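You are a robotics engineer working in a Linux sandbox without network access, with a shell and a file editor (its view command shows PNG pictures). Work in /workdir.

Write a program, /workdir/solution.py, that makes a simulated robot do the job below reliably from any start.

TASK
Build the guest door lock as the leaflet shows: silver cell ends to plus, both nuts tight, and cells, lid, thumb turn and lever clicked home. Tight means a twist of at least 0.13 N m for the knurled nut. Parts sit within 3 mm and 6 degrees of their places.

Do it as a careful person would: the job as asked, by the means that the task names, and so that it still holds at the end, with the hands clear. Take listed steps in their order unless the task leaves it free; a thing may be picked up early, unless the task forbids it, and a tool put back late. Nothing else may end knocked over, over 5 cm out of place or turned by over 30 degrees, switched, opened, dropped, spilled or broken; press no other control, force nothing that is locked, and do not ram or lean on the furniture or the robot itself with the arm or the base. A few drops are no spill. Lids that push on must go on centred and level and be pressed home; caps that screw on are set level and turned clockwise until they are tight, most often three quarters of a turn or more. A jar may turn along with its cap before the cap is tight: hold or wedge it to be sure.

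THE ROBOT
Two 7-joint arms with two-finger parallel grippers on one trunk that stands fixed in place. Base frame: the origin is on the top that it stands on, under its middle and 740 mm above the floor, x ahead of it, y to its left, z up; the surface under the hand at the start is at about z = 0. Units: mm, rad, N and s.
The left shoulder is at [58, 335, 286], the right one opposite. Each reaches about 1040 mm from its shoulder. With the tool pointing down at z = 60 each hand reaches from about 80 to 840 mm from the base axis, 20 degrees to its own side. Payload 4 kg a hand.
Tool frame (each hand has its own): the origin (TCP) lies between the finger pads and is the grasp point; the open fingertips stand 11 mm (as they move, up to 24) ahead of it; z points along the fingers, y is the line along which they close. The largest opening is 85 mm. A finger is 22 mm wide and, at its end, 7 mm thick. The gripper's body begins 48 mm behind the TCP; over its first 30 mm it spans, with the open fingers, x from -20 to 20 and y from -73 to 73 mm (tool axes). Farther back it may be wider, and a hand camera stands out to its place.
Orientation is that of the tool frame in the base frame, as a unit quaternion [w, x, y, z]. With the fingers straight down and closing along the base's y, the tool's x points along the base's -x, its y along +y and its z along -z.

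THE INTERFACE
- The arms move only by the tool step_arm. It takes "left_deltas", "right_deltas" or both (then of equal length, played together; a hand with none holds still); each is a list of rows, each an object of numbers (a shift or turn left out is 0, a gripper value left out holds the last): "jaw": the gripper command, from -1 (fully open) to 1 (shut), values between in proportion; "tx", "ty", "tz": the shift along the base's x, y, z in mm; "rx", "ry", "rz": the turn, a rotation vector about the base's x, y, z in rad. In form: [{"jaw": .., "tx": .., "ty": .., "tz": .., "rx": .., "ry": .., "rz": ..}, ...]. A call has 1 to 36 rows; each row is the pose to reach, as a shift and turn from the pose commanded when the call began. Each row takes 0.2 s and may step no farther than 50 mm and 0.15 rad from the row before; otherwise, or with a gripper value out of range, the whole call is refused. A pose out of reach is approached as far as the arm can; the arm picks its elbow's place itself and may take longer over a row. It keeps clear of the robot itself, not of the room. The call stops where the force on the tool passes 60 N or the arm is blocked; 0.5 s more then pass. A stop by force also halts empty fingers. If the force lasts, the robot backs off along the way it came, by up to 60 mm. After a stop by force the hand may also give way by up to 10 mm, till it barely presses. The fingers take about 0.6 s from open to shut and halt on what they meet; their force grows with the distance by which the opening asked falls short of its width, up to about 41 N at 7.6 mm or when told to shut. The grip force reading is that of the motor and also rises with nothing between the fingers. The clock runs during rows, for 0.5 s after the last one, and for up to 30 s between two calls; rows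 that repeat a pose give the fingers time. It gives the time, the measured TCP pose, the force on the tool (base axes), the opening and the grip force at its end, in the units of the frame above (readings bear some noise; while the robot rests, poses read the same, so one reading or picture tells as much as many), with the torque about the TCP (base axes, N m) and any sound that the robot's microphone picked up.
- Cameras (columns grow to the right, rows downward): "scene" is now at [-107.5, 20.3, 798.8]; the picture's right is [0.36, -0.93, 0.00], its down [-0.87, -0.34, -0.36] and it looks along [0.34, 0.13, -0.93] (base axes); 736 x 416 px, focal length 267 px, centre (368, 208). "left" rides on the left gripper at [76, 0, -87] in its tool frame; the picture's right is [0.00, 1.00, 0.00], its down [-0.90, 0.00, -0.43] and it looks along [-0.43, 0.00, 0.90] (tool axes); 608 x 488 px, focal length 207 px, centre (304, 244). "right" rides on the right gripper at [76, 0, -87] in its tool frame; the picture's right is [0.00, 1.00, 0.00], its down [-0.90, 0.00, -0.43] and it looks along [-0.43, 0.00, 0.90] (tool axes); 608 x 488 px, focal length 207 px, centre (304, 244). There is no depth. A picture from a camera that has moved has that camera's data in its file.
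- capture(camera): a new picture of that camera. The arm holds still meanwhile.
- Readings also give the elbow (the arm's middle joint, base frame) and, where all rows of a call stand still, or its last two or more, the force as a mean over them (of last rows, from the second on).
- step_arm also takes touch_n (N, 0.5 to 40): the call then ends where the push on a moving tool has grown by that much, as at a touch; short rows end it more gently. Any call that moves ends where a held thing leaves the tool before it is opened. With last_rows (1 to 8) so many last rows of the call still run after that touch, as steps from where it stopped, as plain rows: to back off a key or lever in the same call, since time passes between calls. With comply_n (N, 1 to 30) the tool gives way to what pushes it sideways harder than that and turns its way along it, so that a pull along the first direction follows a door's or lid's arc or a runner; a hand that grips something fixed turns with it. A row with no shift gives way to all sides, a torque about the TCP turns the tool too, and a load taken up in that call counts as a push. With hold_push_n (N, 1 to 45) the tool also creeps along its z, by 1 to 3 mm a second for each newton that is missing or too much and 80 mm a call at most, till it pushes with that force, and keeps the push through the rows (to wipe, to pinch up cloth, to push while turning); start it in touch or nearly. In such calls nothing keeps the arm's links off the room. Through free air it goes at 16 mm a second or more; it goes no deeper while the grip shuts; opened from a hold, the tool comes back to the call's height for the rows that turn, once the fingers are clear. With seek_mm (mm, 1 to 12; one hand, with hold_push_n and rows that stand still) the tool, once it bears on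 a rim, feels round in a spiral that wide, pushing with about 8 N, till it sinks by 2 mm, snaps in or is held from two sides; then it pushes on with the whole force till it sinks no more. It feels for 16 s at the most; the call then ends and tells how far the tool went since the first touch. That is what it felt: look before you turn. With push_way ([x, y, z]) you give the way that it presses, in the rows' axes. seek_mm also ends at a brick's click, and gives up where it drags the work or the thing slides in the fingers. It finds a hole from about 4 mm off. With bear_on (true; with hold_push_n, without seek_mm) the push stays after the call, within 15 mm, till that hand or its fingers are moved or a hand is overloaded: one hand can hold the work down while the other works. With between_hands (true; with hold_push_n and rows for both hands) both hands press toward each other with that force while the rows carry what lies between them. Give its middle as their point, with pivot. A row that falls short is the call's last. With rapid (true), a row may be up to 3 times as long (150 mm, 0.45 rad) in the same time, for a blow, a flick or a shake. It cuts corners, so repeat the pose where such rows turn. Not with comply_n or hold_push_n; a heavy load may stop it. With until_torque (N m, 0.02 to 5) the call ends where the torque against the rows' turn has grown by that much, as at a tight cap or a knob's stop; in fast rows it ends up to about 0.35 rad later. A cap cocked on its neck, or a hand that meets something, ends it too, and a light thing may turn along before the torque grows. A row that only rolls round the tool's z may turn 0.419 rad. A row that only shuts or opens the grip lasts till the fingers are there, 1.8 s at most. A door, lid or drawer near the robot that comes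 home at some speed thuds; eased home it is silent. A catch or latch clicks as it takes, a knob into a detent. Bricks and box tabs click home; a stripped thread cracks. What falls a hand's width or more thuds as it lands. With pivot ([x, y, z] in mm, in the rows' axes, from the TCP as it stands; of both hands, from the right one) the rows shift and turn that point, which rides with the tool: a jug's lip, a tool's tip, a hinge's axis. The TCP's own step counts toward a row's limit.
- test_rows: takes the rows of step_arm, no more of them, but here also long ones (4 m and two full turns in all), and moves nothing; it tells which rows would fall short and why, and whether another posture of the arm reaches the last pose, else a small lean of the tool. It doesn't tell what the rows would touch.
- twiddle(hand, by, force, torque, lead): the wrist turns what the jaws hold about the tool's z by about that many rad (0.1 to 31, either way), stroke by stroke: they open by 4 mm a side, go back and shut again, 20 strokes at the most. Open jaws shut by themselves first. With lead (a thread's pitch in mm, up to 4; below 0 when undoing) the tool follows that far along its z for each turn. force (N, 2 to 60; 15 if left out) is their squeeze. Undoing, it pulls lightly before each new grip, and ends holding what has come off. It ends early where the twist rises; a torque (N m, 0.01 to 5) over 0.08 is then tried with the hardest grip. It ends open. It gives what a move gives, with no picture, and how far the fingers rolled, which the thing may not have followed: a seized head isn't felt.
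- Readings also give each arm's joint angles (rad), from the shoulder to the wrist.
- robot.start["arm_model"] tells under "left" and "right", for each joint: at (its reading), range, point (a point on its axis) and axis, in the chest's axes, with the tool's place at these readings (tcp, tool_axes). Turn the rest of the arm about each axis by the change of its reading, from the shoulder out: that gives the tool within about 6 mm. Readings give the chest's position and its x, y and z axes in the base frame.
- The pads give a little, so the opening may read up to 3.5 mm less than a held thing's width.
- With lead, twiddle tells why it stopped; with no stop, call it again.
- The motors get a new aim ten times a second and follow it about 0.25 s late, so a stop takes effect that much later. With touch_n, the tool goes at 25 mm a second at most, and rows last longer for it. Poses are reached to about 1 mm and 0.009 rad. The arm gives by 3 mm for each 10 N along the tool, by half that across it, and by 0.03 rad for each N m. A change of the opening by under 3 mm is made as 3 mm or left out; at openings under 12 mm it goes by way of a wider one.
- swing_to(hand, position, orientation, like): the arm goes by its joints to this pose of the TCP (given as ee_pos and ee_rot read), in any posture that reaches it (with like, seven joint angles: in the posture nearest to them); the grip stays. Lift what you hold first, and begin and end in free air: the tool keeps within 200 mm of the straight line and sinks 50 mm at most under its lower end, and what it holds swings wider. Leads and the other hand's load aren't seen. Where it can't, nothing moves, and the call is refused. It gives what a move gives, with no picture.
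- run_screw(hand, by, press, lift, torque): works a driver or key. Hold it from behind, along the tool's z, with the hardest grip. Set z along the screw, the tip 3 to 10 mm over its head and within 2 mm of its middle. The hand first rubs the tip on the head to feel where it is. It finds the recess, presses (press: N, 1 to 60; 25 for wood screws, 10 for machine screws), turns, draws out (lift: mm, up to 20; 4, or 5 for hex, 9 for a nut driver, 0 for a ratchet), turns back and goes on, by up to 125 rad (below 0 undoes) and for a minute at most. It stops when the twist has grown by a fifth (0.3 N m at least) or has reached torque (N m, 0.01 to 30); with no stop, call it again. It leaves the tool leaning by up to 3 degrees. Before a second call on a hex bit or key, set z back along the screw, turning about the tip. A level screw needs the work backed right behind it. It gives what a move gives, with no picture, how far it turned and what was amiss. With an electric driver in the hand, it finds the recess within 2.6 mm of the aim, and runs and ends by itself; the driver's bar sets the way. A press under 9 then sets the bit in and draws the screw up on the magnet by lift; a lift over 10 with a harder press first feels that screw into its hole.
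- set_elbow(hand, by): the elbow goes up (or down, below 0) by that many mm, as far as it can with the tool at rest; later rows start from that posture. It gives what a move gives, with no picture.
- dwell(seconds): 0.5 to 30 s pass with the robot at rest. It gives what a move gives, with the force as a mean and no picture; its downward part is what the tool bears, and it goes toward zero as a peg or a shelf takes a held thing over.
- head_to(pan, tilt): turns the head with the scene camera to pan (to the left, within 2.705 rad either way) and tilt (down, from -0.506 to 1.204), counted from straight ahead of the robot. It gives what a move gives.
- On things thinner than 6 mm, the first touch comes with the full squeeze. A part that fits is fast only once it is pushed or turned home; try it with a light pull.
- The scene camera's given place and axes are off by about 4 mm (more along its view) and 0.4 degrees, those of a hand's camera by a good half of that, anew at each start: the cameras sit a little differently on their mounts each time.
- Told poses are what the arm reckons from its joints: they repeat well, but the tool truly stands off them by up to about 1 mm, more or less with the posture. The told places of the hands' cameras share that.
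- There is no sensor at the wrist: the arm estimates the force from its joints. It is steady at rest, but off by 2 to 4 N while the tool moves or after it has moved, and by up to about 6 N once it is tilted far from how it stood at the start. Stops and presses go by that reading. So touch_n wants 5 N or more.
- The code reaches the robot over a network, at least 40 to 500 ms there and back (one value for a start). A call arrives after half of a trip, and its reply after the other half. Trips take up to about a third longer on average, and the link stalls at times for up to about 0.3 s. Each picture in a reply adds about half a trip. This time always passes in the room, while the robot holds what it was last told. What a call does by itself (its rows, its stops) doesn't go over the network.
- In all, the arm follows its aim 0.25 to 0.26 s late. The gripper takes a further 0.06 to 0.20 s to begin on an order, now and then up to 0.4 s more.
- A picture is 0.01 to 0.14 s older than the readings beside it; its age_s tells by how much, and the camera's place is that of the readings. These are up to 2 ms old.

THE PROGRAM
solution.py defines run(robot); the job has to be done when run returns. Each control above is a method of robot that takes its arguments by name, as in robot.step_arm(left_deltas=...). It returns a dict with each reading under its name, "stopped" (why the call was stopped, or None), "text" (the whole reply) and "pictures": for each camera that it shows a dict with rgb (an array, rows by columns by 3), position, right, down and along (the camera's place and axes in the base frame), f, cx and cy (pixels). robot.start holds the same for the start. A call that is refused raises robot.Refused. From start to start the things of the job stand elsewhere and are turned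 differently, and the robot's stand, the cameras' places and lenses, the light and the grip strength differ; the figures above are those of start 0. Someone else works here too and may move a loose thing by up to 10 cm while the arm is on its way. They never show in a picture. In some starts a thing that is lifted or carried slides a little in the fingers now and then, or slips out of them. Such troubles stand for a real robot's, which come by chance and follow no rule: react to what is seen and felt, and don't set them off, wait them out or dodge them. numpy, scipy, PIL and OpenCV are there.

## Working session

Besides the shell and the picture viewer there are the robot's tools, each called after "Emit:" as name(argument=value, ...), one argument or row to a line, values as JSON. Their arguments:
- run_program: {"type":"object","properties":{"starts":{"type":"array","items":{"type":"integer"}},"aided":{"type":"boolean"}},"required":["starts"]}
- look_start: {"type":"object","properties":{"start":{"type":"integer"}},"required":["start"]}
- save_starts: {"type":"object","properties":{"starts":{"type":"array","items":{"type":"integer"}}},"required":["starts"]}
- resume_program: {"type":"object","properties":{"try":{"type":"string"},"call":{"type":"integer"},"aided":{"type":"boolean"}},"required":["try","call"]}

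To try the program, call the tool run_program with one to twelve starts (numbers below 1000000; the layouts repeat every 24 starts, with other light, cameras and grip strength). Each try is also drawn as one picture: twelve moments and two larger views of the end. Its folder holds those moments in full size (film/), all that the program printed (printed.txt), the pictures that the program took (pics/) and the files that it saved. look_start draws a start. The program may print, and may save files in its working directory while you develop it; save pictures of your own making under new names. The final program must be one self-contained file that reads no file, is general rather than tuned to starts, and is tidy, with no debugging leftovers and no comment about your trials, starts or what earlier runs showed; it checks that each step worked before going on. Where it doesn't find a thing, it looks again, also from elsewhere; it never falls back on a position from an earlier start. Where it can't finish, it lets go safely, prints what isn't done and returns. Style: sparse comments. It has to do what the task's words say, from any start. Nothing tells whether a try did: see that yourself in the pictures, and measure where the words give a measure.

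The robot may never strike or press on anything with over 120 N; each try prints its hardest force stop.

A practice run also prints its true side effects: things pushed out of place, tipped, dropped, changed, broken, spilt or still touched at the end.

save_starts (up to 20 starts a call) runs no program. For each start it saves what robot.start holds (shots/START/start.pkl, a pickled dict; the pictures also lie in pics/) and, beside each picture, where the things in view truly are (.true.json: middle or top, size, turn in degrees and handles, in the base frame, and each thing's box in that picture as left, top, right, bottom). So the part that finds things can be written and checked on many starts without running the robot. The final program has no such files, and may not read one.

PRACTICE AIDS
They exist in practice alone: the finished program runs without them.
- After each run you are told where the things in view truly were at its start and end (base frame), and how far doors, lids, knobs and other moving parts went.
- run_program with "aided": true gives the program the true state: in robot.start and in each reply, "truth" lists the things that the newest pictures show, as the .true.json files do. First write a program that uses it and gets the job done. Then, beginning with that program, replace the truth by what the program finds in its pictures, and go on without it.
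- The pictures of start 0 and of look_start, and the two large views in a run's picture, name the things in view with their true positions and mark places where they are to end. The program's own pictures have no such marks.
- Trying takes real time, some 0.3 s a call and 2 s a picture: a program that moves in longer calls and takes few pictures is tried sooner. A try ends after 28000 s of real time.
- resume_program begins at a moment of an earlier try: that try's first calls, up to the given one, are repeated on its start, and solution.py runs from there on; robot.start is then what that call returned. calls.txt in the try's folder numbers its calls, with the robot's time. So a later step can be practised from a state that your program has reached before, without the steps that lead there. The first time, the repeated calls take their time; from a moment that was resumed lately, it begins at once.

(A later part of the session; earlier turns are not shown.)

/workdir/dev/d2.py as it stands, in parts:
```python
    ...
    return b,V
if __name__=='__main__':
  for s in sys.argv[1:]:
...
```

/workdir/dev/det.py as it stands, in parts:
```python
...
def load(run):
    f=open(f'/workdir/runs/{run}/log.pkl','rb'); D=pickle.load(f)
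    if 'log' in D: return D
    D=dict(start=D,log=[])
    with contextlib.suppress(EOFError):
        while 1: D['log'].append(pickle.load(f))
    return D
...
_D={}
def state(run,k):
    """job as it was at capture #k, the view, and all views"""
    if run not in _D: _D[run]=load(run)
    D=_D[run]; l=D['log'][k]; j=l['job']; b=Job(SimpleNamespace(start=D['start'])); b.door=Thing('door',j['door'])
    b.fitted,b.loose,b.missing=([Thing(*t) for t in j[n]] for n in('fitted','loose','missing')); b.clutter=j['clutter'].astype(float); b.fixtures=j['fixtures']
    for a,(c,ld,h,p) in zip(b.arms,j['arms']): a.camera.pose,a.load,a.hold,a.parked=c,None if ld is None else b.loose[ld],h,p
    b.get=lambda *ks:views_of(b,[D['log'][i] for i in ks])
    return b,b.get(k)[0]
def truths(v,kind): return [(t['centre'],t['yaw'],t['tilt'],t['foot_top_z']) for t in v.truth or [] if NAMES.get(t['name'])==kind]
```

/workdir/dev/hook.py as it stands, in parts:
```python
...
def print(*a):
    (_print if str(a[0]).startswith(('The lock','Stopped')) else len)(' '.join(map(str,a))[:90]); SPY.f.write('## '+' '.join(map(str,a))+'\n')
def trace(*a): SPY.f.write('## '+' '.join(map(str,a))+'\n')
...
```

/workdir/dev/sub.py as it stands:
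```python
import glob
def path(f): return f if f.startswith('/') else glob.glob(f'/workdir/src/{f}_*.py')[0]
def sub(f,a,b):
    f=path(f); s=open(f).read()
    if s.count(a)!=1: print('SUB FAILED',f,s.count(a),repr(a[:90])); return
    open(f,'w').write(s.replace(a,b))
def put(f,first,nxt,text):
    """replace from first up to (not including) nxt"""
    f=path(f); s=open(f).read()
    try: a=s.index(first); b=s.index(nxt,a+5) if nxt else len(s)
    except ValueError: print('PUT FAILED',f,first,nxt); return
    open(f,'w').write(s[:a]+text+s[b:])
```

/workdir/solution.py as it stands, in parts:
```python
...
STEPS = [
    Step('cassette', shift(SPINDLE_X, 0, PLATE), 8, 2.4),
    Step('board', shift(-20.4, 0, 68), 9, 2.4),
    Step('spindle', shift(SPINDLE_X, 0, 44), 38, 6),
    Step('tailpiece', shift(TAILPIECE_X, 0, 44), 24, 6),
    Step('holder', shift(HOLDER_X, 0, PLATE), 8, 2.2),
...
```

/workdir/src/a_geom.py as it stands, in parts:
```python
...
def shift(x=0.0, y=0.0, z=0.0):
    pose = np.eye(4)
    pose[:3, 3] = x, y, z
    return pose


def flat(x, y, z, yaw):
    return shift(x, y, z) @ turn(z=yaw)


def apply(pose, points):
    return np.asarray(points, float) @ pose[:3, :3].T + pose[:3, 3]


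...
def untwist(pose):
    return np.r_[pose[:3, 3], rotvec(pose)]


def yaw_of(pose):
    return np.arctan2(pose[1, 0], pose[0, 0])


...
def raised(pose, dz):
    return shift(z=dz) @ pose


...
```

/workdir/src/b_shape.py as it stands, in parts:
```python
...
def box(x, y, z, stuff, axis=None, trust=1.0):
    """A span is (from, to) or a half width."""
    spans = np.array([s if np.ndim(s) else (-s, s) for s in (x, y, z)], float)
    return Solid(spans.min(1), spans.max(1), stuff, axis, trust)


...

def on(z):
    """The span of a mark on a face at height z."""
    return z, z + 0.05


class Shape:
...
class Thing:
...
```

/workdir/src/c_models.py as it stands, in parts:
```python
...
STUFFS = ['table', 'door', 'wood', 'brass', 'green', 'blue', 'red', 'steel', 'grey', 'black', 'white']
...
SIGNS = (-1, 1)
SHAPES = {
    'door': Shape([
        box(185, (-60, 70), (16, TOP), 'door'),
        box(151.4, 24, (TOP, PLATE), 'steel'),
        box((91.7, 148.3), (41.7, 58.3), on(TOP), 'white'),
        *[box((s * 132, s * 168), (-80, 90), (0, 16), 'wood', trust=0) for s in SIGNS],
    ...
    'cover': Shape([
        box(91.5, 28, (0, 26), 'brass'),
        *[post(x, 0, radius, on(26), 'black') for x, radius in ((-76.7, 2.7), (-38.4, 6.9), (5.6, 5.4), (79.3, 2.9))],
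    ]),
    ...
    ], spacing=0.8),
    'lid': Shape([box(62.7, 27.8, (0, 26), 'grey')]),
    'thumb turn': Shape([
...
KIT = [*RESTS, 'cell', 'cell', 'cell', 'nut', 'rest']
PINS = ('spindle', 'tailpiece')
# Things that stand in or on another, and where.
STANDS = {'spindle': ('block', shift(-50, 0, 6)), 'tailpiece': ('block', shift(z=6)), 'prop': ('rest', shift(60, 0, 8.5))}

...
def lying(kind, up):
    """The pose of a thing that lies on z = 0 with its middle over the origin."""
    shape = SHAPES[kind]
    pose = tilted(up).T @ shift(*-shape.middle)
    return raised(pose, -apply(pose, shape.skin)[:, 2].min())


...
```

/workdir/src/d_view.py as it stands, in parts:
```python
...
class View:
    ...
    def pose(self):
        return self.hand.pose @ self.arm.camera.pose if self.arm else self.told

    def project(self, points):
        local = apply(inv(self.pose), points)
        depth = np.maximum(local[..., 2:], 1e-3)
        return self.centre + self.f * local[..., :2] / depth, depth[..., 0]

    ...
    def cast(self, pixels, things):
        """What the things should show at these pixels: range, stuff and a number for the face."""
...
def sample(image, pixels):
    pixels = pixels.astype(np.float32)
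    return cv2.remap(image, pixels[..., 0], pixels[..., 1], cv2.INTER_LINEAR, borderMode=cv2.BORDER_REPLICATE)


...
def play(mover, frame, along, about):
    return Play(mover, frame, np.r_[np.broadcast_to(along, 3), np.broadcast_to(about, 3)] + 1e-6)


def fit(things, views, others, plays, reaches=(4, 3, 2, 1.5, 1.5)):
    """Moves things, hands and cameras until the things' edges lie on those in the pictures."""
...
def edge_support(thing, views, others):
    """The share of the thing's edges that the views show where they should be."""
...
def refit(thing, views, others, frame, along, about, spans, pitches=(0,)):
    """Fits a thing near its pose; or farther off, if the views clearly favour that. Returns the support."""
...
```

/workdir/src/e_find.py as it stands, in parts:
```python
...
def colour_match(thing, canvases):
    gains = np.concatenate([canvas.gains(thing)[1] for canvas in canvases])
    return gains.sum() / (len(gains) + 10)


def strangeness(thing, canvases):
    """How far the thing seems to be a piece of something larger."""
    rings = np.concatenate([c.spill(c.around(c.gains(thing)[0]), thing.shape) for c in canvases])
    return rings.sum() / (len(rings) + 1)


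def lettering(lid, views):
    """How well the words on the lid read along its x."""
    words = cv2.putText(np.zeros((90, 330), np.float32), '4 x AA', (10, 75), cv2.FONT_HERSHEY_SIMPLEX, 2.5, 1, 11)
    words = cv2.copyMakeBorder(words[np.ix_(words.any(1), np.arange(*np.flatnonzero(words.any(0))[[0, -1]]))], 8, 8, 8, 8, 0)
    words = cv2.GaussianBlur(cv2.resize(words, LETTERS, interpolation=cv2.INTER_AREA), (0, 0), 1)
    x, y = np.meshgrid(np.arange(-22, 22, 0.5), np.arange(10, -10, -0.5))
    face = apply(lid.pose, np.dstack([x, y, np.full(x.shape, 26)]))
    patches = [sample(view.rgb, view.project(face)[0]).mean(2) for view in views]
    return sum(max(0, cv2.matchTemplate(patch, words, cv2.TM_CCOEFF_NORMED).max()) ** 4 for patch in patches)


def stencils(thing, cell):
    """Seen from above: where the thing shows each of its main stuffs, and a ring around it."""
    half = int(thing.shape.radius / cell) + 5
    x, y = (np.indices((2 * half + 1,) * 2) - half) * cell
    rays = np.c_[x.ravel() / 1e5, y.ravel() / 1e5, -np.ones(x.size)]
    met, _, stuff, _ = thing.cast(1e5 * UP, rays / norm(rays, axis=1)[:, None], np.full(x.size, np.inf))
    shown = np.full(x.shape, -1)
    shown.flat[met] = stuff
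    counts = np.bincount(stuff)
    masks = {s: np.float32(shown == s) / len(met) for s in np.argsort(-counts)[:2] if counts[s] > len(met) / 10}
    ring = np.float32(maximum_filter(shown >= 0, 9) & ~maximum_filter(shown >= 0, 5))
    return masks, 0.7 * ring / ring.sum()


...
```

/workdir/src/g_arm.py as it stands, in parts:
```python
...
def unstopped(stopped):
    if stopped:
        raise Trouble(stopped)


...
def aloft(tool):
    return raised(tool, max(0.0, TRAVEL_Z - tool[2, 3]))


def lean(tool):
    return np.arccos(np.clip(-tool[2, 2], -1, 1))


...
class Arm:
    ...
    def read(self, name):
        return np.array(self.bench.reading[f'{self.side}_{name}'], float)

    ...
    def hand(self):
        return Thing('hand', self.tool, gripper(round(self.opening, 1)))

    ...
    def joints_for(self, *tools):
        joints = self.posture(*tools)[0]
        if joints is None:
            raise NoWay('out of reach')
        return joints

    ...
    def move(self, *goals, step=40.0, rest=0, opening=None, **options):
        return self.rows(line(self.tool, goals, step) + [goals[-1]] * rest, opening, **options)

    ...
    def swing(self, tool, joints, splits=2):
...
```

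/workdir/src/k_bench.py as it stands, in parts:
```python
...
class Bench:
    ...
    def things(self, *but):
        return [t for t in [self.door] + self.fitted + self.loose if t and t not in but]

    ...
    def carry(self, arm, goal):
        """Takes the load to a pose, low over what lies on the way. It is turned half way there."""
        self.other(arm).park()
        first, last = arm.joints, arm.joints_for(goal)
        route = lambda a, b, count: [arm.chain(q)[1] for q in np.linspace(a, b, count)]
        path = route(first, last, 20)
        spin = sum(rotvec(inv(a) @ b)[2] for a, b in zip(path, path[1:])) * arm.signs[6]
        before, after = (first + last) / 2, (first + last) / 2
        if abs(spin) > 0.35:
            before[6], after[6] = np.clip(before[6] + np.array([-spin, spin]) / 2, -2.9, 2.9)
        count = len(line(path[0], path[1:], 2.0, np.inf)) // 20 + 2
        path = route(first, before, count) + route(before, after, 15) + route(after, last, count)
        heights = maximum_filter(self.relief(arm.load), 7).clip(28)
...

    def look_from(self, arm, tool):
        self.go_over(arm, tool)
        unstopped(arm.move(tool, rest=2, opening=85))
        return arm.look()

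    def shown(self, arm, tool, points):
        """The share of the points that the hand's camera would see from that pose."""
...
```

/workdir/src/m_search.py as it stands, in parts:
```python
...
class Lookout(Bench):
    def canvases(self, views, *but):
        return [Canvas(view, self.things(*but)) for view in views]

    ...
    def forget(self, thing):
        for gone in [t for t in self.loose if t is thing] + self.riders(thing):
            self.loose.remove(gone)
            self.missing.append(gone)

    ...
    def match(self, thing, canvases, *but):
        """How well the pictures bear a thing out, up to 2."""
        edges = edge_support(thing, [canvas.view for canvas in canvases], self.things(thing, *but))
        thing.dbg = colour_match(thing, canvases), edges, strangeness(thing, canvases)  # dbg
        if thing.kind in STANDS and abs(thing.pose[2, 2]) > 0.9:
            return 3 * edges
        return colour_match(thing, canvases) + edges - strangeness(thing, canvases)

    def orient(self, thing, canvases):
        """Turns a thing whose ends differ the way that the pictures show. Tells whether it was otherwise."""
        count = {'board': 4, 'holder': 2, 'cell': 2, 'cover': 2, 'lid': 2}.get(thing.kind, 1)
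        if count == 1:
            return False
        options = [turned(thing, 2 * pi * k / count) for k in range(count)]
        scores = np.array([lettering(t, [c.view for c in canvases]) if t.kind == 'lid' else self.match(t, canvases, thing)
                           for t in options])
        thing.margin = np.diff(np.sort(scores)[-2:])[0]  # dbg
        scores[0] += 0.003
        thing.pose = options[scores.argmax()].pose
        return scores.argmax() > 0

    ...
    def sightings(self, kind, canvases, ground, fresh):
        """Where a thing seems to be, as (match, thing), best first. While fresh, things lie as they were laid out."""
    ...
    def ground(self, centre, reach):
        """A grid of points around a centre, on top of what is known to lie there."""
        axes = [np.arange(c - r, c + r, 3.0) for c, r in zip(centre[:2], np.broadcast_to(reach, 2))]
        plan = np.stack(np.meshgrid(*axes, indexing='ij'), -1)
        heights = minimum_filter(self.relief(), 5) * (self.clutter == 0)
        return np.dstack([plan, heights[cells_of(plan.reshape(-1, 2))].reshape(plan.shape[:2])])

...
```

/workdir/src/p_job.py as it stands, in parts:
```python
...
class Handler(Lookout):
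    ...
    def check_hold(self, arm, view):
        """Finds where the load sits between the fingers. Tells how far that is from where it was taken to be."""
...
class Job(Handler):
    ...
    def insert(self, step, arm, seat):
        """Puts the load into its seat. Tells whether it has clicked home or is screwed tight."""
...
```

View /tmp/m.png

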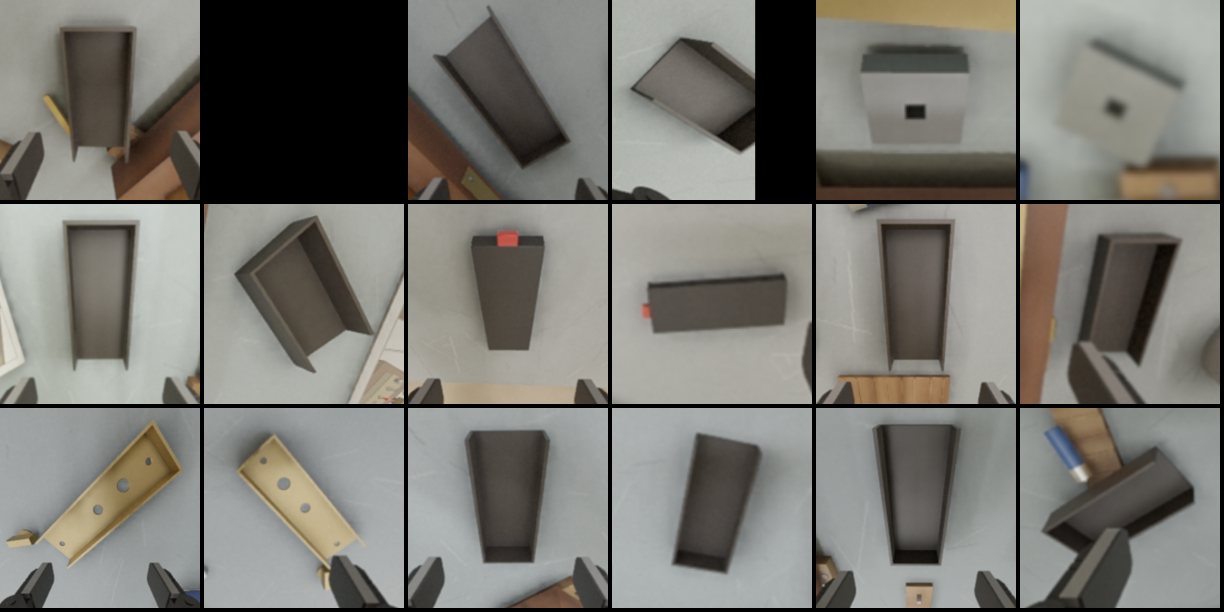

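```bash
cd /workdir; python3 - <<'EOF'
import sys; sys.path.insert(0,'dev')
from sub import *
sub('b',"def on(z):","""def hood(x, y, z, end, stuff):
    \"\"\"A thin shell that is open below and at one end.\"\"\"
    return [box(x, y, (z - 2, z), stuff), box((end * (x - 2), end * x), y, (0, z - 2), stuff),
            *[box((end * (x - 2), -end * x), (s * (y - 2), s * y), (0, z - 2), stuff) for s in SIGNS]]


def on(z):""")
sub('c',"        box(91.5, 28, (0, 26), 'brass'),\n","        *hood(91.5, 28, 26, -1, 'brass'),\n")
sub('c',"Shape([box(62.7, 27.8, (0, 26), 'grey')])","Shape(hood(62.7, 27.8, 26, 1, 'grey'))")
sub('m',"""        scores = np.array([lettering(t, [c.view for c in canvases]) if t.kind == 'lid' else self.match(t, canvases, thing)
                           for t in options])
""","""        scores = np.array([self.match(t, canvases, thing) for t in options])
        if thing.kind == 'lid':
            scores += [3 * lettering(t, [canvas.view for canvas in canvases]) for t in options]
""")
EOF
cat > dev/flip.py <<'EOF'
from det import *
import re
def look(run,ks,kind,c):
    b,v=state(run,ks[-1]); V=b.get(*ks)
    for t in [t for t in b.loose if t.kind==kind and norm(t.middle-c)<40]: b.forget(t)
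    b.log.clear(); C=b.canvases(V); F=b.sightings(kind,C,b.ground(np.array(c),100),False); A=b.log[-1][2]
    up=[x for x in A if x[1].pose[2,2]>.9][:1]; dn=[x for x in A if x[1].pose[2,2]<-.9][:1]; sd=[x for x in A if abs(x[1].pose[2,2])<.9][:1]
    f=lambda x:'%.2f(%.2f %.2f m%.2f y%4.0f d%.1f)'%(x[0][0],*x[0][1].dbg[:2],getattr(x[0][1],'margin',0),np.degrees(yaw_of(x[0][1].pose)),norm(x[0][1].middle-c)) if x else '-'
    print(run[4:],kind,len(ks),'up',f(up),'down',f(dn),'side',f(sd),[t[1:3] for t in truths(V[-1],kind)][:1]); return b,V,F
if __name__=='__main__':
  S=pickle.load(open('/tmp/down.pkl','rb'))
  for kind in sys.argv[1].split(','):
    for run,L in S.get(kind,[]):
        c=L[0][1]; ks=sorted(k for k,cc in L if norm(np.subtract(cc,c))<3)[:4]
        look(run,ks,kind,c); look(run,[L[0][0]],kind,c)
    for s in (217,218,219,223,226,227):
        run=f'023_start{s}'; T=open(f'/workdir/runs/{run}/trace.txt').read(); k=int(re.findall(r'#(\d+)\n',T[:T.index('confirm '+kind)])[-1])
        b,v=state(run,k); look(run,[k],kind,truths(v,kind)[0][0]); import det; det._D.clear()
EOF
cd dev; export OMP_NUM_THREADS=1; python3 flip.py lid > /tmp/a.txt & python3 flip.py cover,holder; wait; cat /tmp/a.txt
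```

```text
start202 cover 4 up 1.30(0.82 0.49 m0.01 y  43 d0.6) down 1.48(0.96 0.61 m0.32 y-137 d0.6) side 0.33(0.51 0.26 m0.03 y-137 d21.1) [(-137.0, 180)]
start202 cover 1 up 1.10(0.70 0.42 m0.00 y  43 d15.3) down 1.31(0.90 0.50 m0.19 y  43 d7.2) side 0.37(0.52 0.26 m0.04 y  43 d17.0) [(-137.0, 180)]
start217 cover 1 up 1.76(0.96 0.79 m0.24 y  69 d0.9) down 0.99(0.97 0.27 m0.02 y  69 d17.3) side 0.64(0.77 0.29 m0.00 y-111 d17.2) [(69.0, 0)]
start218 cover 1 up 1.86(0.97 0.91 m0.28 y -11 d0.6) down 1.42(0.98 0.55 m0.23 y -11 d1.3) side 0.84(0.81 0.46 m0.01 y -10 d17.8) [(-10.0, 0)]
start219 cover 1 up 1.65(0.91 0.86 m0.34 y  89 d13.7) down 1.10(0.95 0.38 m0.01 y  89 d17.3) side 1.10(0.90 0.51 m0.13 y -91 d31.2) [(89.0, 0)]
start223 cover 1 up 1.70(0.96 0.78 m0.27 y  -6 d0.5) down 1.27(0.95 0.40 m0.19 y  -6 d0.8) side 0.66(0.73 0.32 m0.03 y  -6 d18.8) [(-6.0, 0)]
start226 cover 1 up 1.83(0.95 0.88 m0.29 y-119 d0.6) down 1.34(0.96 0.46 m0.35 y-119 d6.7) side 0.70(0.74 0.39 m0.00 y-119 d20.0) [(-119.0, 0)]
start227 cover 1 up 1.83(0.97 0.89 m0.27 y -22 d0.3) down 1.41(0.98 0.54 m0.12 y -22 d1.4) side 0.89(0.85 0.46 m0.03 y 158 d17.7) [(-22.0, 0)]
start201 holder 4 up - down - side - [(95.0, 180)]
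start201 holder 1 up - down - side - [(95.0, 180)]
start217 holder 1 up 1.40(0.77 0.63 m0.05 y  29 d1.5) down 1.35(0.75 0.68 m0.09 y  29 d0.7) side 0.49(0.48 0.41 m0.03 y-151 d21.0) [(29.0, 0)]
start218 holder 1 up 1.48(0.96 0.60 m0.08 y   3 d0.4) down 1.38(0.97 0.57 m0.06 y   3 d1.1) side 0.57(0.60 0.38 m0.06 y-176 d20.2) [(4.0, 0)]
start219 holder 1 up 1.24(0.94 0.53 m0.01 y 125 d3.2) down 1.21(0.98 0.52 m0.04 y -54 d1.8) side 0.74(0.73 0.43 m0.03 y -55 d19.7) [(-55.0, 0)]
start223 holder 1 up 1.58(0.95 0.70 m0.05 y  52 d0.9) down 1.46(0.93 0.68 m0.01 y  52 d1.3) side 0.73(0.67 0.48 m0.04 y  52 d19.6) [(52.0, 0)]
start226 holder 1 up 1.73(0.96 0.77 m0.05 y  24 d2.0) down 1.63(0.94 0.76 m0.02 y  24 d2.3) side 0.72(0.63 0.48 m0.01 y-156 d20.5) [(24.0, 0)]
start227 holder 1 up 1.62(0.92 0.70 m0.06 y -72 d0.4) down 1.48(0.89 0.67 m0.01 y 108 d5.4) side 0.71(0.64 0.47 m0.03 y -72 d20.0) [(-72.0, 0)]
start192 lid 4 up 1.36(0.84 0.64 m0.08 y -52 d0.6) down 1.32(0.91 0.62 m0.31 y -52 d0.8) side 0.39(0.71 0.23 m0.06 y 126 d9.1) [(-53.0, 172)]
start192 lid 1 up 1.09(0.77 0.52 m0.04 y 127 d2.4) down 1.10(0.95 0.42 m0.19 y -53 d5.0) side 0.43(0.63 0.23 m0.02 y 127 d12.4) [(-53.0, 172)]
start193 lid 4 up 1.23(0.76 0.48 m0.05 y -90 d0.8) down 1.30(0.85 0.54 m0.21 y  90 d0.8) side 0.28(0.50 0.19 m0.02 y -90 d22.2) [(90.0, 180)]
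start193 lid 1 up 1.37(0.80 0.59 m0.01 y -90 d6.2) down 1.36(0.84 0.61 m0.42 y  90 d0.8) side 0.60(0.62 0.36 m0.00 y  90 d24.1) [(90.0, 180)]
start195 lid 4 up 1.42(0.85 0.58 m0.02 y -90 d0.9) down 1.43(0.94 0.58 m0.28 y -90 d1.0) side 0.35(0.57 0.20 m0.00 y  89 d20.0) [(-90.0, 180)]
start195 lid 1 up 1.24(0.63 0.62 m0.00 y  90 d12.4) down 1.08(0.75 0.43 m0.31 y  90 d12.3) side 0.58(0.64 0.37 m0.00 y -90 d19.8) [(-90.0, 180)]
start201 lid 4 up 1.47(0.77 0.71 m0.04 y -90 d0.9) down 1.19(0.83 0.48 m0.10 y -90 d3.4) side 0.32(0.53 0.22 m0.02 y -92 d19.5) [(-90.0, 180)]
start201 lid 1 up 1.36(0.74 0.76 m0.02 y -90 d7.2) down 1.20(0.79 0.59 m0.02 y  90 d0.8) side 0.43(0.35 0.42 m0.00 y -90 d22.2) [(-90.0, 180)]
start202 lid 4 up 1.24(0.59 0.66 m0.01 y-135 d1.1) down 0.97(0.63 0.44 m0.24 y-135 d4.3) side 0.21(0.29 0.25 m0.02 y-135 d21.0) [(45.0, 180)]
start202 lid 1 up 1.75(0.93 0.82 m0.13 y-135 d0.3) down 1.46(0.93 0.62 m0.17 y  45 d0.4) side 0.59(0.64 0.32 m0.03 y  45 d18.8) [(45.0, 180)]
start203 lid 4 up 1.47(0.76 0.71 m0.07 y -90 d0.6) down 1.39(0.83 0.64 m0.32 y  90 d0.3) side 0.29(0.48 0.25 m0.01 y -90 d19.6) [(90.0, 180)]
start203 lid 1 up 1.62(0.83 0.80 m0.00 y  91 d0.5) down 1.41(0.83 0.66 m0.21 y -89 d0.5) side 0.71(0.69 0.38 m0.04 y  90 d16.8) [(-89.0, 180)]
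start217 lid 1 up 1.81(0.96 0.85 m0.23 y 111 d0.4) down 1.38(0.96 0.51 m0.09 y 111 d1.2) side 0.71(0.70 0.39 m0.08 y 111 d17.8) [(111.0, 0)]
start218 lid 1 up 1.81(0.91 0.91 m0.14 y 142 d0.5) down 1.21(0.90 0.51 m0.06 y -38 d1.9) side 0.64(0.65 0.36 m0.03 y -37 d17.2) [(142.0, 0)]
start219 lid 1 up 1.65(0.95 0.72 m0.20 y 116 d0.3) down 1.34(0.95 0.49 m0.14 y -64 d0.4) side 0.72(0.69 0.41 m0.05 y -64 d17.5) [(116.0, 0)]
start223 lid 1 up 1.85(0.97 0.89 m0.15 y  16 d0.5) down 1.40(0.96 0.53 m0.06 y  16 d1.2) side 0.66(0.69 0.35 m0.01 y-164 d17.6) [(16.0, 0)]
start226 lid 1 up 1.50(0.91 0.63 m0.06 y -50 d2.8) down 1.25(0.94 0.43 m0.10 y 130 d1.4) side 0.69(0.67 0.40 m0.04 y 130 d18.0) [(-50.0, 0)]
start227 lid 1 up 1.81(0.96 0.87 m0.22 y-162 d0.3) down 1.41(0.96 0.55 m0.12 y  18 d0.5) side 0.69(0.69 0.37 m0.06 y-162 d17.5) [(-162.0, 0)]
```

```bash
cd /workdir; python3 - <<'EOF'
import sys; sys.path.insert(0,'dev')
from sub import *
sub('e',"def stencils(",'''def print_on(thing, views):
    """How far pale print stands out in the middle of a thing's upper side."""
    x, y = np.meshgrid(np.arange(-24, 24, 0.5), np.arange(-10, 10, 0.5))
    face = apply(thing.pose, np.dstack([x, y, np.full(x.shape, {'lid': 26, 'holder': 2}[thing.kind])]))
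    patches = [np.log(sample(view.rgb, view.project(face)[0]).mean(2) + 10) for view in views]
    return np.median([np.percentile(cv2.morphologyEx(patch, cv2.MORPH_TOPHAT, np.ones((13, 13))), 95) for patch in patches])


def stencils(''')
EOF
cd dev; export OMP_NUM_THREADS=1; cat > /tmp/f2.py <<'EOF'
import sys; sys.path.insert(0,'/workdir/dev')
from det import *
import det
from lib import print_on
kind=sys.argv[1]; out={'up':[],'down':[]}
for run in [f'022_start{s}' for s in (192,193,195,201,202,203,198)]+[f'023_start{s}' for s in (217,218,219,223,226,227)]:
    D=load(run); k0=[i for i,l in enumerate(D['log']) if l['tag']][0]; b,v=state(run,k0)
    for k,l in enumerate(D['log']):
        if l['h']=='scene': continue
        v=b.get(k)[0]
        for c,yaw,tilt,z in truths(v,kind):
            if z[0]<2 and (tilt<3 or tilt>177):
                t=Thing(kind,flat(c[0],c[1],0,radians(yaw))@lying(kind,Z if tilt<3 else -Z))
                d=norm(v.pose[:3,3]-t.middle); P=apply(t.pose,SHAPES[kind].skin)
                if d<420 and b.shown(v.arm,v.hand.pose,P[::5])>.9 and v.pose[2,3]/d>.7: out['up' if tilt<3 else 'down'].append((d,print_on(t,[v])))
    det._D.clear()
for k,L in out.items():
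    L=np.array(L)
    for a,c in((0,220),(220,320),(320,420)):
        x=L[(L[:,0]>a)&(L[:,0]<=c),1] if len(L) else []
        if len(x): print(kind,k,a,len(x),np.percentile(x,[0,10,50,90,100]))
EOF
python3 /tmp/f2.py lid > /tmp/a.txt & python3 /tmp/f2.py holder; wait; cat /tmp/a.txt
```

```text
holder up 0 25 [0.35 0.36 0.43 0.59 0.69]
holder up 220 43 [0.26 0.31 0.42 0.59 0.79]
holder up 320 36 [0.25 0.3  0.37 0.52 0.69]
holder down 0 8 [0.02 0.02 0.02 0.03 0.03]
holder down 220 187 [0.01 0.01 0.02 0.02 0.03]
holder down 320 125 [0.01 0.01 0.01 0.02 0.02]
```

```bash
cd /workdir/dev; export OMP_NUM_THREADS=1; sed -i 's/,203,198)/,203)/' /tmp/f2.py; python3 /tmp/f2.py lid
```

```text
lid up 0 16 [0.62 0.65 0.8  0.92 0.98]
lid up 220 52 [0.2  0.26 0.49 0.7  0.77]
lid up 320 20 [0.21 0.25 0.45 0.56 0.74]
lid down 0 108 [0.01 0.02 0.03 0.05 0.07]
lid down 220 79 [0.01 0.01 0.03 0.06 0.25]
lid down 320 6 [0.02 0.02 0.02 0.23 0.24]
```

```bash
cd /workdir; python3 - <<'EOF'
import sys; sys.path.insert(0,'dev')
from sub import *
sub('m',"""        return colour_match(thing, canvases) + edges - strangeness(thing, canvases)
""","""        wrong_side = (thing.kind in PRINTED and abs(thing.pose[2, 2]) > 0.9
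                      and has_print(thing, views) != (thing.pose[2, 2] > 0))
        return colour_match(thing, canvases) + edges - strangeness(thing, canvases) - 0.35 * wrong_side
""")
sub('m',"""        edges = edge_support(thing, [canvas.view for canvas in canvases], self.things(thing, *but))
""","""        views = [canvas.view for canvas in canvases]
        edges = edge_support(thing, views, self.things(thing, *but))
""")
sub('m',"""            scores += [3 * lettering(t, [canvas.view for canvas in canvases]) for t in options]
""","""            scores += [3 * lettering(t, [canvas.view for canvas in canvases]) for t in options]
        if thing.kind == 'holder':
            scores += [red_tab(t, canvases) for t in options]
""")
put('e',"def print_on(","def stencils(",'''def has_print(thing, views):
    """Whether pale print stands out where the thing's upper side bears it."""
    x, y = np.meshgrid(np.arange(-24, 24, 0.5), np.arange(-10, 10, 0.5))
    face = apply(thing.pose, np.dstack([x, y, np.full(x.shape, PRINTED[thing.kind])]))
    patches = [np.log(sample(view.rgb, view.project(face)[0]).mean(2) + 10) for view in views]
    peaks = [cv2.morphologyEx(patch, cv2.MORPH_TOPHAT, np.ones((13, 13))) for patch in patches]
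    return np.median(np.percentile(peaks, 95, (1, 2))) > 0.14


def red_tab(holder, canvases):
    """Above 0 if there is red where the holder's tab should show, below 0 if there is none."""
    red, seen = STUFFS.index('red'), []
    for canvas in canvases:
        met, _, stuff, _ = holder.cast(canvas.eye, canvas.rays, canvas.far)
        seen += list(canvas.looks[met[stuff == red], red] - 0.25)
    return sum(seen) / (len(seen) + 5)


''')
sub('e',"np.full(x.shape, 26)]))","np.full(x.shape, PRINTED['lid'])]))")
sub('c',"PINS = ('spindle', 'tailpiece')\n","PINS = ('spindle', 'tailpiece')\nPRINTED = {'lid': 26, 'holder': 2.4}  # the heights of faces with print on them\n")
sub('k',"""        first, last = arm.joints, arm.joints_for(goal)
        route =""","""        if lean(arm.tool) + lean(goal) > 1.3:
            return self.carry_high(arm, goal)
        first, last = arm.joints, arm.joints_for(goal)
        route =""")
sub('k',"""    def look_from(""","""    def carry_high(self, arm, goal):
        \"\"\"For a hand that leans far: in rows, the elbow would swing out.\"\"\"
        unstopped(arm.move(aloft(raised(arm.tool, 20)), step=15))
        arm.swing(aloft(goal), arm.joints_for(aloft(goal), goal))
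        unstopped(arm.move(goal, step=15, rest=2))

    def look_from(""")
EOF
cd dev; export OMP_NUM_THREADS=1; python3 flip.py lid,holder | cut -c1-120 > /tmp/a.txt & ./p <<'EOF'
from det import *
import det
# 222: the holder's inspection
b,v=state('023_start222',37); V=b.get(36,37); part=[t for t in b.loose if t.kind=='holder'][0]; seat=b.door.pose@STEPS[4].seat
def insp(b,V,part,seat):
    for v in V: fit([b.door],[v],b.things(b.door),[play(v.hand,v.hand.pose,1.0,0.002)])
    part.pose=seat; centre=shift(*part.shape.middle)
    s=refit(part,V,b.things(part),shift(*part.middle),(2,2,1.5),0.04,(9,9,7,0,0,0.09*(part.shape.radius>40)))
    print(part.kind,untwist(inv(seat@centre)@part.pose@centre)*[1,1,1,57,57,57],round(s,2),part.dbg)
insp(b,V,part,seat)
import re
for s in (216,217,218,219,220,221,223,227):
    run=f'023_start{s}'; T=open(f'/workdir/runs/{run}/trace.txt').read()
    for kind,i in (('holder',4),('cover',9)):
        a=T.index('seated',T.rindex('plan '+kind)); k=int(re.findall(r'#(\d+)\n',T[:a])[-1]); b,v=state(run,k)
        insp(b,b.get(k-1,k),[t for t in b.loose if t.kind==kind][0],b.door.pose@STEPS[i].seat)
    for kind in ('cover','lid'):
      if 'plan '+kind in T:
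        a=T.index('in hand',T.rindex('plan '+kind)); k=int(re.findall(r'#(\d+)\n',T[:a])[-1]); b,v=state(run,k); arm=v.arm; print('   was',re.sub(' +',' ',T[a:a+140].split('\n')[0])); b.check_hold(arm,v)
    det._D.clear()
EOF
wait; cat /tmp/a.txt
```

```text
holder [ 0.16  0.13  0.15 -0.06 -0.76  0.25] 0.33 [0.33, 0.4]
holder [ 0.36 -0.4   0.03  1.47  1.25  0.06] 0.4 [0.4, 0.45]
cover [ 0.34 -0.54  1.72  0.25  0.28 -0.05] 0.84 [0.84, 0.84]
   was in hand [ 0.01 0.02 0.71 -0.1 0.4 0.03] [0.7, 0.7] TRUE[-0.4 0.2 0.9] yaw-90.0 tilt1 z[127.0, 156.0]
  in hand [ 0.01  0.02  0.71 -0.1   0.39  0.03] [0.7, 0.7] 
holder [-0.08  0.29  0.14 -1.05 -0.73 -0.02] 0.49 [0.49, 0.57]
cover [-0.02 -0.51  0.69 -0.13  0.07 -0.06] 0.9 [0.9, 0.9]
   was in hand [-0.26 0.03 0.12 -0.02 0.06 -0.03] [0.63, 0.63] TRUE[0.1 0.1 0.7] yaw-90.0 tilt0 z[128.0, 155.0]
  in hand [-0.26  0.03  0.12 -0.02  0.06 -0.04] [0.63, 0.63] 
   was in hand [-0.18 -0.01 0.32 -0.11 0.11 -0.14] [0.51, 0.46] TRUE[ 0.1 -0.4 0.2] yaw-90.0 tilt0 z[102.0, 128.0]
  in hand [-0.16 -0.    0.44 -0.12  0.25 -0.15] [0.57, 0.58] 
holder [-0.29 -0.09 -0.21 -0.35 -1.   -0.44] 0.69 [0.69, 0.69]
cover [-1.36 -0.61  0.6  -0.42 -0.54 -0.05] 0.91 [0.91, 0.91]
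   was in hand [ -4.7 0.2 2.58 0.06 -29.5 0.02] [0.23, 0.38] TRUE[ 0.2 -0.1 -11.9] yaw-90.0 tilt4 z[119.0, 158.0]
  in hand [-0.07 -0.03  1.82  0.03  4.32 -0.13] [0.25, 0.61] 
   was in hand [ 0.26 -0. 0.38 -0.11 0.06 -0. ] [0.68, 0.68] TRUE[-0.1 -0.9 0.7] yaw-90.0 tilt0 z[102.0, 128.0]
  in hand [ 0.13 -0.01  0.35 -0.12  0.02  0.01] [0.72, 0.72] 
holder [ 0.5  -0.21 -0.38 -0.74  0.46 -0.35] 0.45 [0.45, 0.49]
cover [ 0.14 -0.38  0.5   0.24 -0.05 -0.02] 0.85 [0.85, 0.85]
   was in hand [-0.09 -0.11 0.32 0.17 0.5 -0.04] [0.69, 0.69] TRUE[0.3 0.1 1.2] yaw-90.0 tilt0 z[129.0, 155.0]
  in hand [-0.09 -0.11  0.32  0.17  0.5  -0.04] [0.69, 0.69] 
   was in hand [ 0.84 -0.16 -0.27 -0.09 0.02 0.09] [0.51, 0.48] TRUE[-0.2 0.2 1.4] yaw-90.0 tilt0 z[102.0, 128.0]
  in hand [ 0.85 -0.16 -0.27 -0.09  0.03  0.1 ] [0.51, 0.61] 
holder [ 0.5  -0.07 -1.01  1.1   0.64 -0.47] 0.48 [0.48, 0.53]
cover [-0.24 -0.08  0.36  0.36 -0.03 -0.28] 0.89 [0.89, 0.89]
   was in hand [-0.32 0.06 -0.24 -0.07 0.14 0.11] [0.55, 0.55] TRUE[-0.1 -0. 1.2] yaw-90.0 tilt1 z[128.0, 155.0]
  in hand [-0.27  0.05 -0.2   0.07  0.11  0.09] [0.67, 0.67] 
   was in hand [-0.12 0.2 -0.1 0.01 0.14 -0.28] [0.78, 0.78] TRUE[-0.4 0.5 1.1] yaw-90.0 tilt0 z[101.0, 128.0]
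  in hand [-0.12  0.2  -0.1   0.01  0.14 -0.28] [0.78, 0.78] 
holder [ 0.48  0.03 -0.4   0.2  -0.56 -0.16] 0.57 [0.57, 0.58]
cover [-1.69  0.39  0.72  0.17 -0.26  0.06] 0.89 [0.89, 0.89]
   was in hand [-0.44 -0.07 0.19 0.02 0.49 0.05] [0.7, 0.7] TRUE[-0.4 -0.8 1.7] yaw-90.0 tilt0 z[129.0, 156.0]
  in hand [-0.44 -0.07  0.19  0.02  0.49  0.05] [0.7, 0.7] 
   was in hand [-0.29 -0.03 0.09 -0.22 0.27 0.01] [0.54, 0.59] TRUE[0.1 0.1 1.3] yaw-90.0 tilt0 z[102.0, 128.0]
  in hand [-0.53 -0.01 -0.14 -0.12  0.57  0.03] [0.67, 0.67] 
holder [-0.28 -0.37 -0.56  0.2  -1.44  0.19] 0.61 [0.61, 0.61]
cover [-0.88 -0.18  0.85 -0.24 -0.25 -0.25] 0.81 [0.81, 0.81]
   was in hand [-0.14 0.02 0.19 0.07 -0.09 -0.04] [0.52, 0.52] TRUE[0.1 0.2 0.6] yaw-90.0 tilt1 z[128.0, 156.0]
  in hand [-0.12  0.02  0.26  0.1  -0.17 -0.  ] [0.54, 0.54] 
   was in hand [-0.41 0.05 0.5 0.21 -0.06 0.34] [0.67, 0.67] TRUE[-0.4 0.6 1.1] yaw-91.0 tilt0 z[101.0, 128.0]
  in hand [-0.41  0.06  0.5   0.21 -0.07  0.34] [0.67, 0.67] 
holder [ 0.38  0.    0.14  0.3   0.91 -0.49] 0.62 [0.62, 0.62]
cover [-1.44 -0.05  0.6  -0.2  -0.48  0.21] 0.9 [0.9, 0.9]
   was in hand [ 0.72 -0.01 -0.05 -0.1 -0.05 -0.09] [0.55, 0.45] TRUE[ 0.2 -0.8 -0.3] yaw-90.0 tilt0 z[129.0, 156.0]
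  in hand [ 0.71 -0.05 -0.07  0.01 -0.06 -0.06] [0.65, 0.65] 
   was in hand [ 0.06 0.01 0.37 -0.1 -0.02 0.12] [0.8, 0.8] TRUE[-0.2 0.9 0.4] yaw-90.0 tilt0 z[102.0, 128.0]
  in hand [ 0.06  0.01  0.37 -0.1  -0.03  0.12] [0.8, 0.8] 
start192 lid 4 up 1.01(0.84 0.64 m0.08 y -52 d0.6) down 1.32(0.91 0.62 m0.31 y -52 d0.8) side 0.39(0.71 0.23 m0.06 y 126
start192 lid 1 up 0.74(0.77 0.52 m0.04 y 127 d2.4) down 1.10(0.95 0.42 m0.19 y -53 d5.0) side 0.43(0.63 0.23 m0.02 y 127
start193 lid 4 up 0.88(0.76 0.48 m0.05 y -90 d0.8) down 1.30(0.85 0.54 m0.21 y  90 d0.8) side 0.28(0.50 0.19 m0.02 y -90
start193 lid 1 up 1.02(0.80 0.59 m0.01 y -90 d6.2) down 1.36(0.84 0.61 m0.42 y  90 d0.8) side 0.60(0.62 0.36 m0.00 y  90
start195 lid 4 up 1.07(0.85 0.58 m0.02 y -90 d0.9) down 1.43(0.94 0.58 m0.28 y -90 d1.0) side 0.35(0.57 0.20 m0.00 y  89
start195 lid 1 up 0.89(0.63 0.62 m0.00 y  90 d12.4) down 1.08(0.75 0.43 m0.31 y  90 d12.3) side 0.58(0.64 0.37 m0.00 y -
start201 lid 4 up 1.12(0.77 0.71 m0.04 y -90 d0.9) down 1.19(0.83 0.48 m0.10 y -90 d3.4) side 0.32(0.53 0.22 m0.02 y -92
start201 lid 1 up 1.01(0.74 0.76 m0.02 y -90 d7.2) down 1.20(0.79 0.59 m0.02 y  90 d0.8) side 0.43(0.35 0.42 m0.00 y -90
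start202 lid 4 up 0.89(0.59 0.66 m0.01 y-135 d1.1) down 0.97(0.63 0.44 m0.24 y-135 d4.3) side 0.21(0.29 0.25 m0.02 y-135
start202 lid 1 up 1.40(0.93 0.82 m0.13 y-135 d0.3) down 1.46(0.93 0.62 m0.17 y  45 d0.4) side 0.59(0.64 0.32 m0.03 y  45
start203 lid 4 up 1.12(0.76 0.71 m0.07 y -90 d0.6) down 1.39(0.83 0.64 m0.32 y  90 d0.3) side 0.29(0.48 0.25 m0.01 y -90
start203 lid 1 up 1.27(0.83 0.80 m0.00 y  91 d0.5) down 1.41(0.83 0.66 m0.21 y -89 d0.5) side 0.71(0.69 0.38 m0.04 y  90
start217 lid 1 up 1.81(0.96 0.85 m0.23 y 111 d0.4) down 1.03(0.96 0.51 m0.09 y 111 d1.2) side 0.71(0.70 0.39 m0.08 y 111
start218 lid 1 up 1.81(0.91 0.91 m0.14 y 142 d0.5) down 0.86(0.90 0.51 m0.06 y -38 d1.9) side 0.64(0.65 0.36 m0.03 y -37
start219 lid 1 up 1.65(0.95 0.72 m0.20 y 116 d0.3) down 0.99(0.95 0.49 m0.14 y -64 d0.4) side 0.72(0.69 0.41 m0.05 y -64
start223 lid 1 up 1.85(0.97 0.89 m0.15 y  16 d0.5) down 1.05(0.96 0.53 m0.06 y  16 d1.2) side 0.66(0.69 0.35 m0.01 y-164
start226 lid 1 up 1.50(0.91 0.63 m0.06 y -50 d2.8) down 0.90(0.94 0.43 m0.10 y 130 d1.4) side 0.69(0.67 0.40 m0.04 y 130
start227 lid 1 up 1.81(0.96 0.87 m0.22 y-162 d0.3) down 1.06(0.96 0.55 m0.12 y  18 d0.5) side 0.69(0.69 0.37 m0.06 y-162
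start201 holder 4 up - down - side - [(95.0, 180)]
start201 holder 1 up - down - side - [(95.0, 180)]
start217 holder 1 up 1.40(0.77 0.63 m0.70 y  29 d1.5) down 1.00(0.75 0.68 m0.93 y  29 d0.7) side 0.49(0.48 0.41 m0.14 y-
start218 holder 1 up 1.48(0.96 0.60 m0.71 y   3 d0.4) down 1.03(0.97 0.57 m0.86 y   3 d1.1) side 0.57(0.60 0.38 m0.24 y-
start219 holder 1 up 1.21(0.97 0.53 m0.20 y -55 d2.1) down 0.86(0.98 0.52 m0.34 y -54 d1.8) side 0.74(0.73 0.43 m0.14 y 
start223 holder 1 up 1.58(0.95 0.70 m0.26 y  52 d0.9) down 1.11(0.93 0.68 m0.05 y  52 d1.3) side 0.73(0.67 0.48 m0.24 y 
start226 holder 1 up 1.73(0.96 0.77 m0.27 y  24 d2.0) down 1.28(0.94 0.76 m0.06 y  24 d2.3) side 0.68(0.65 0.45 m0.20 y 
start227 holder 1 up 1.62(0.92 0.70 m0.64 y -72 d0.4) down 1.16(0.92 0.67 m0.36 y -72 d1.4) side 0.71(0.64 0.47 m0.20 y 
```

```bash
cd /workdir; ls; wc -l src/*.py; cat dev/build.sh; ls runs | tail -5
```

```text
__pycache__
dev
old
pics
runs
shots
solution.py
src
start0
    80 src/a_geom.py
   154 src/b_shape.py
    24 src/c2_grip.py
   120 src/c_models.py
   203 src/d_view.py
   183 src/e_find.py
   277 src/g_arm.py
   185 src/h_plan.py
   165 src/k_bench.py
   320 src/m_search.py
   366 src/p_job.py
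  2077 total
#!/bin/bash
# build.sh [trial.py] -> dev build ; build.sh final -> clean build
cd /workdir
if [ "$1" = final ]; then cat src/*.py | grep -v '# dbg$' > solution.py; else cat src/*.py "$@" dev/hook.py > solution.py; fi
python3 -m py_compile solution.py && wc -l solution.py
023_start223
023_start224
023_start225
023_start226
023_start227
```

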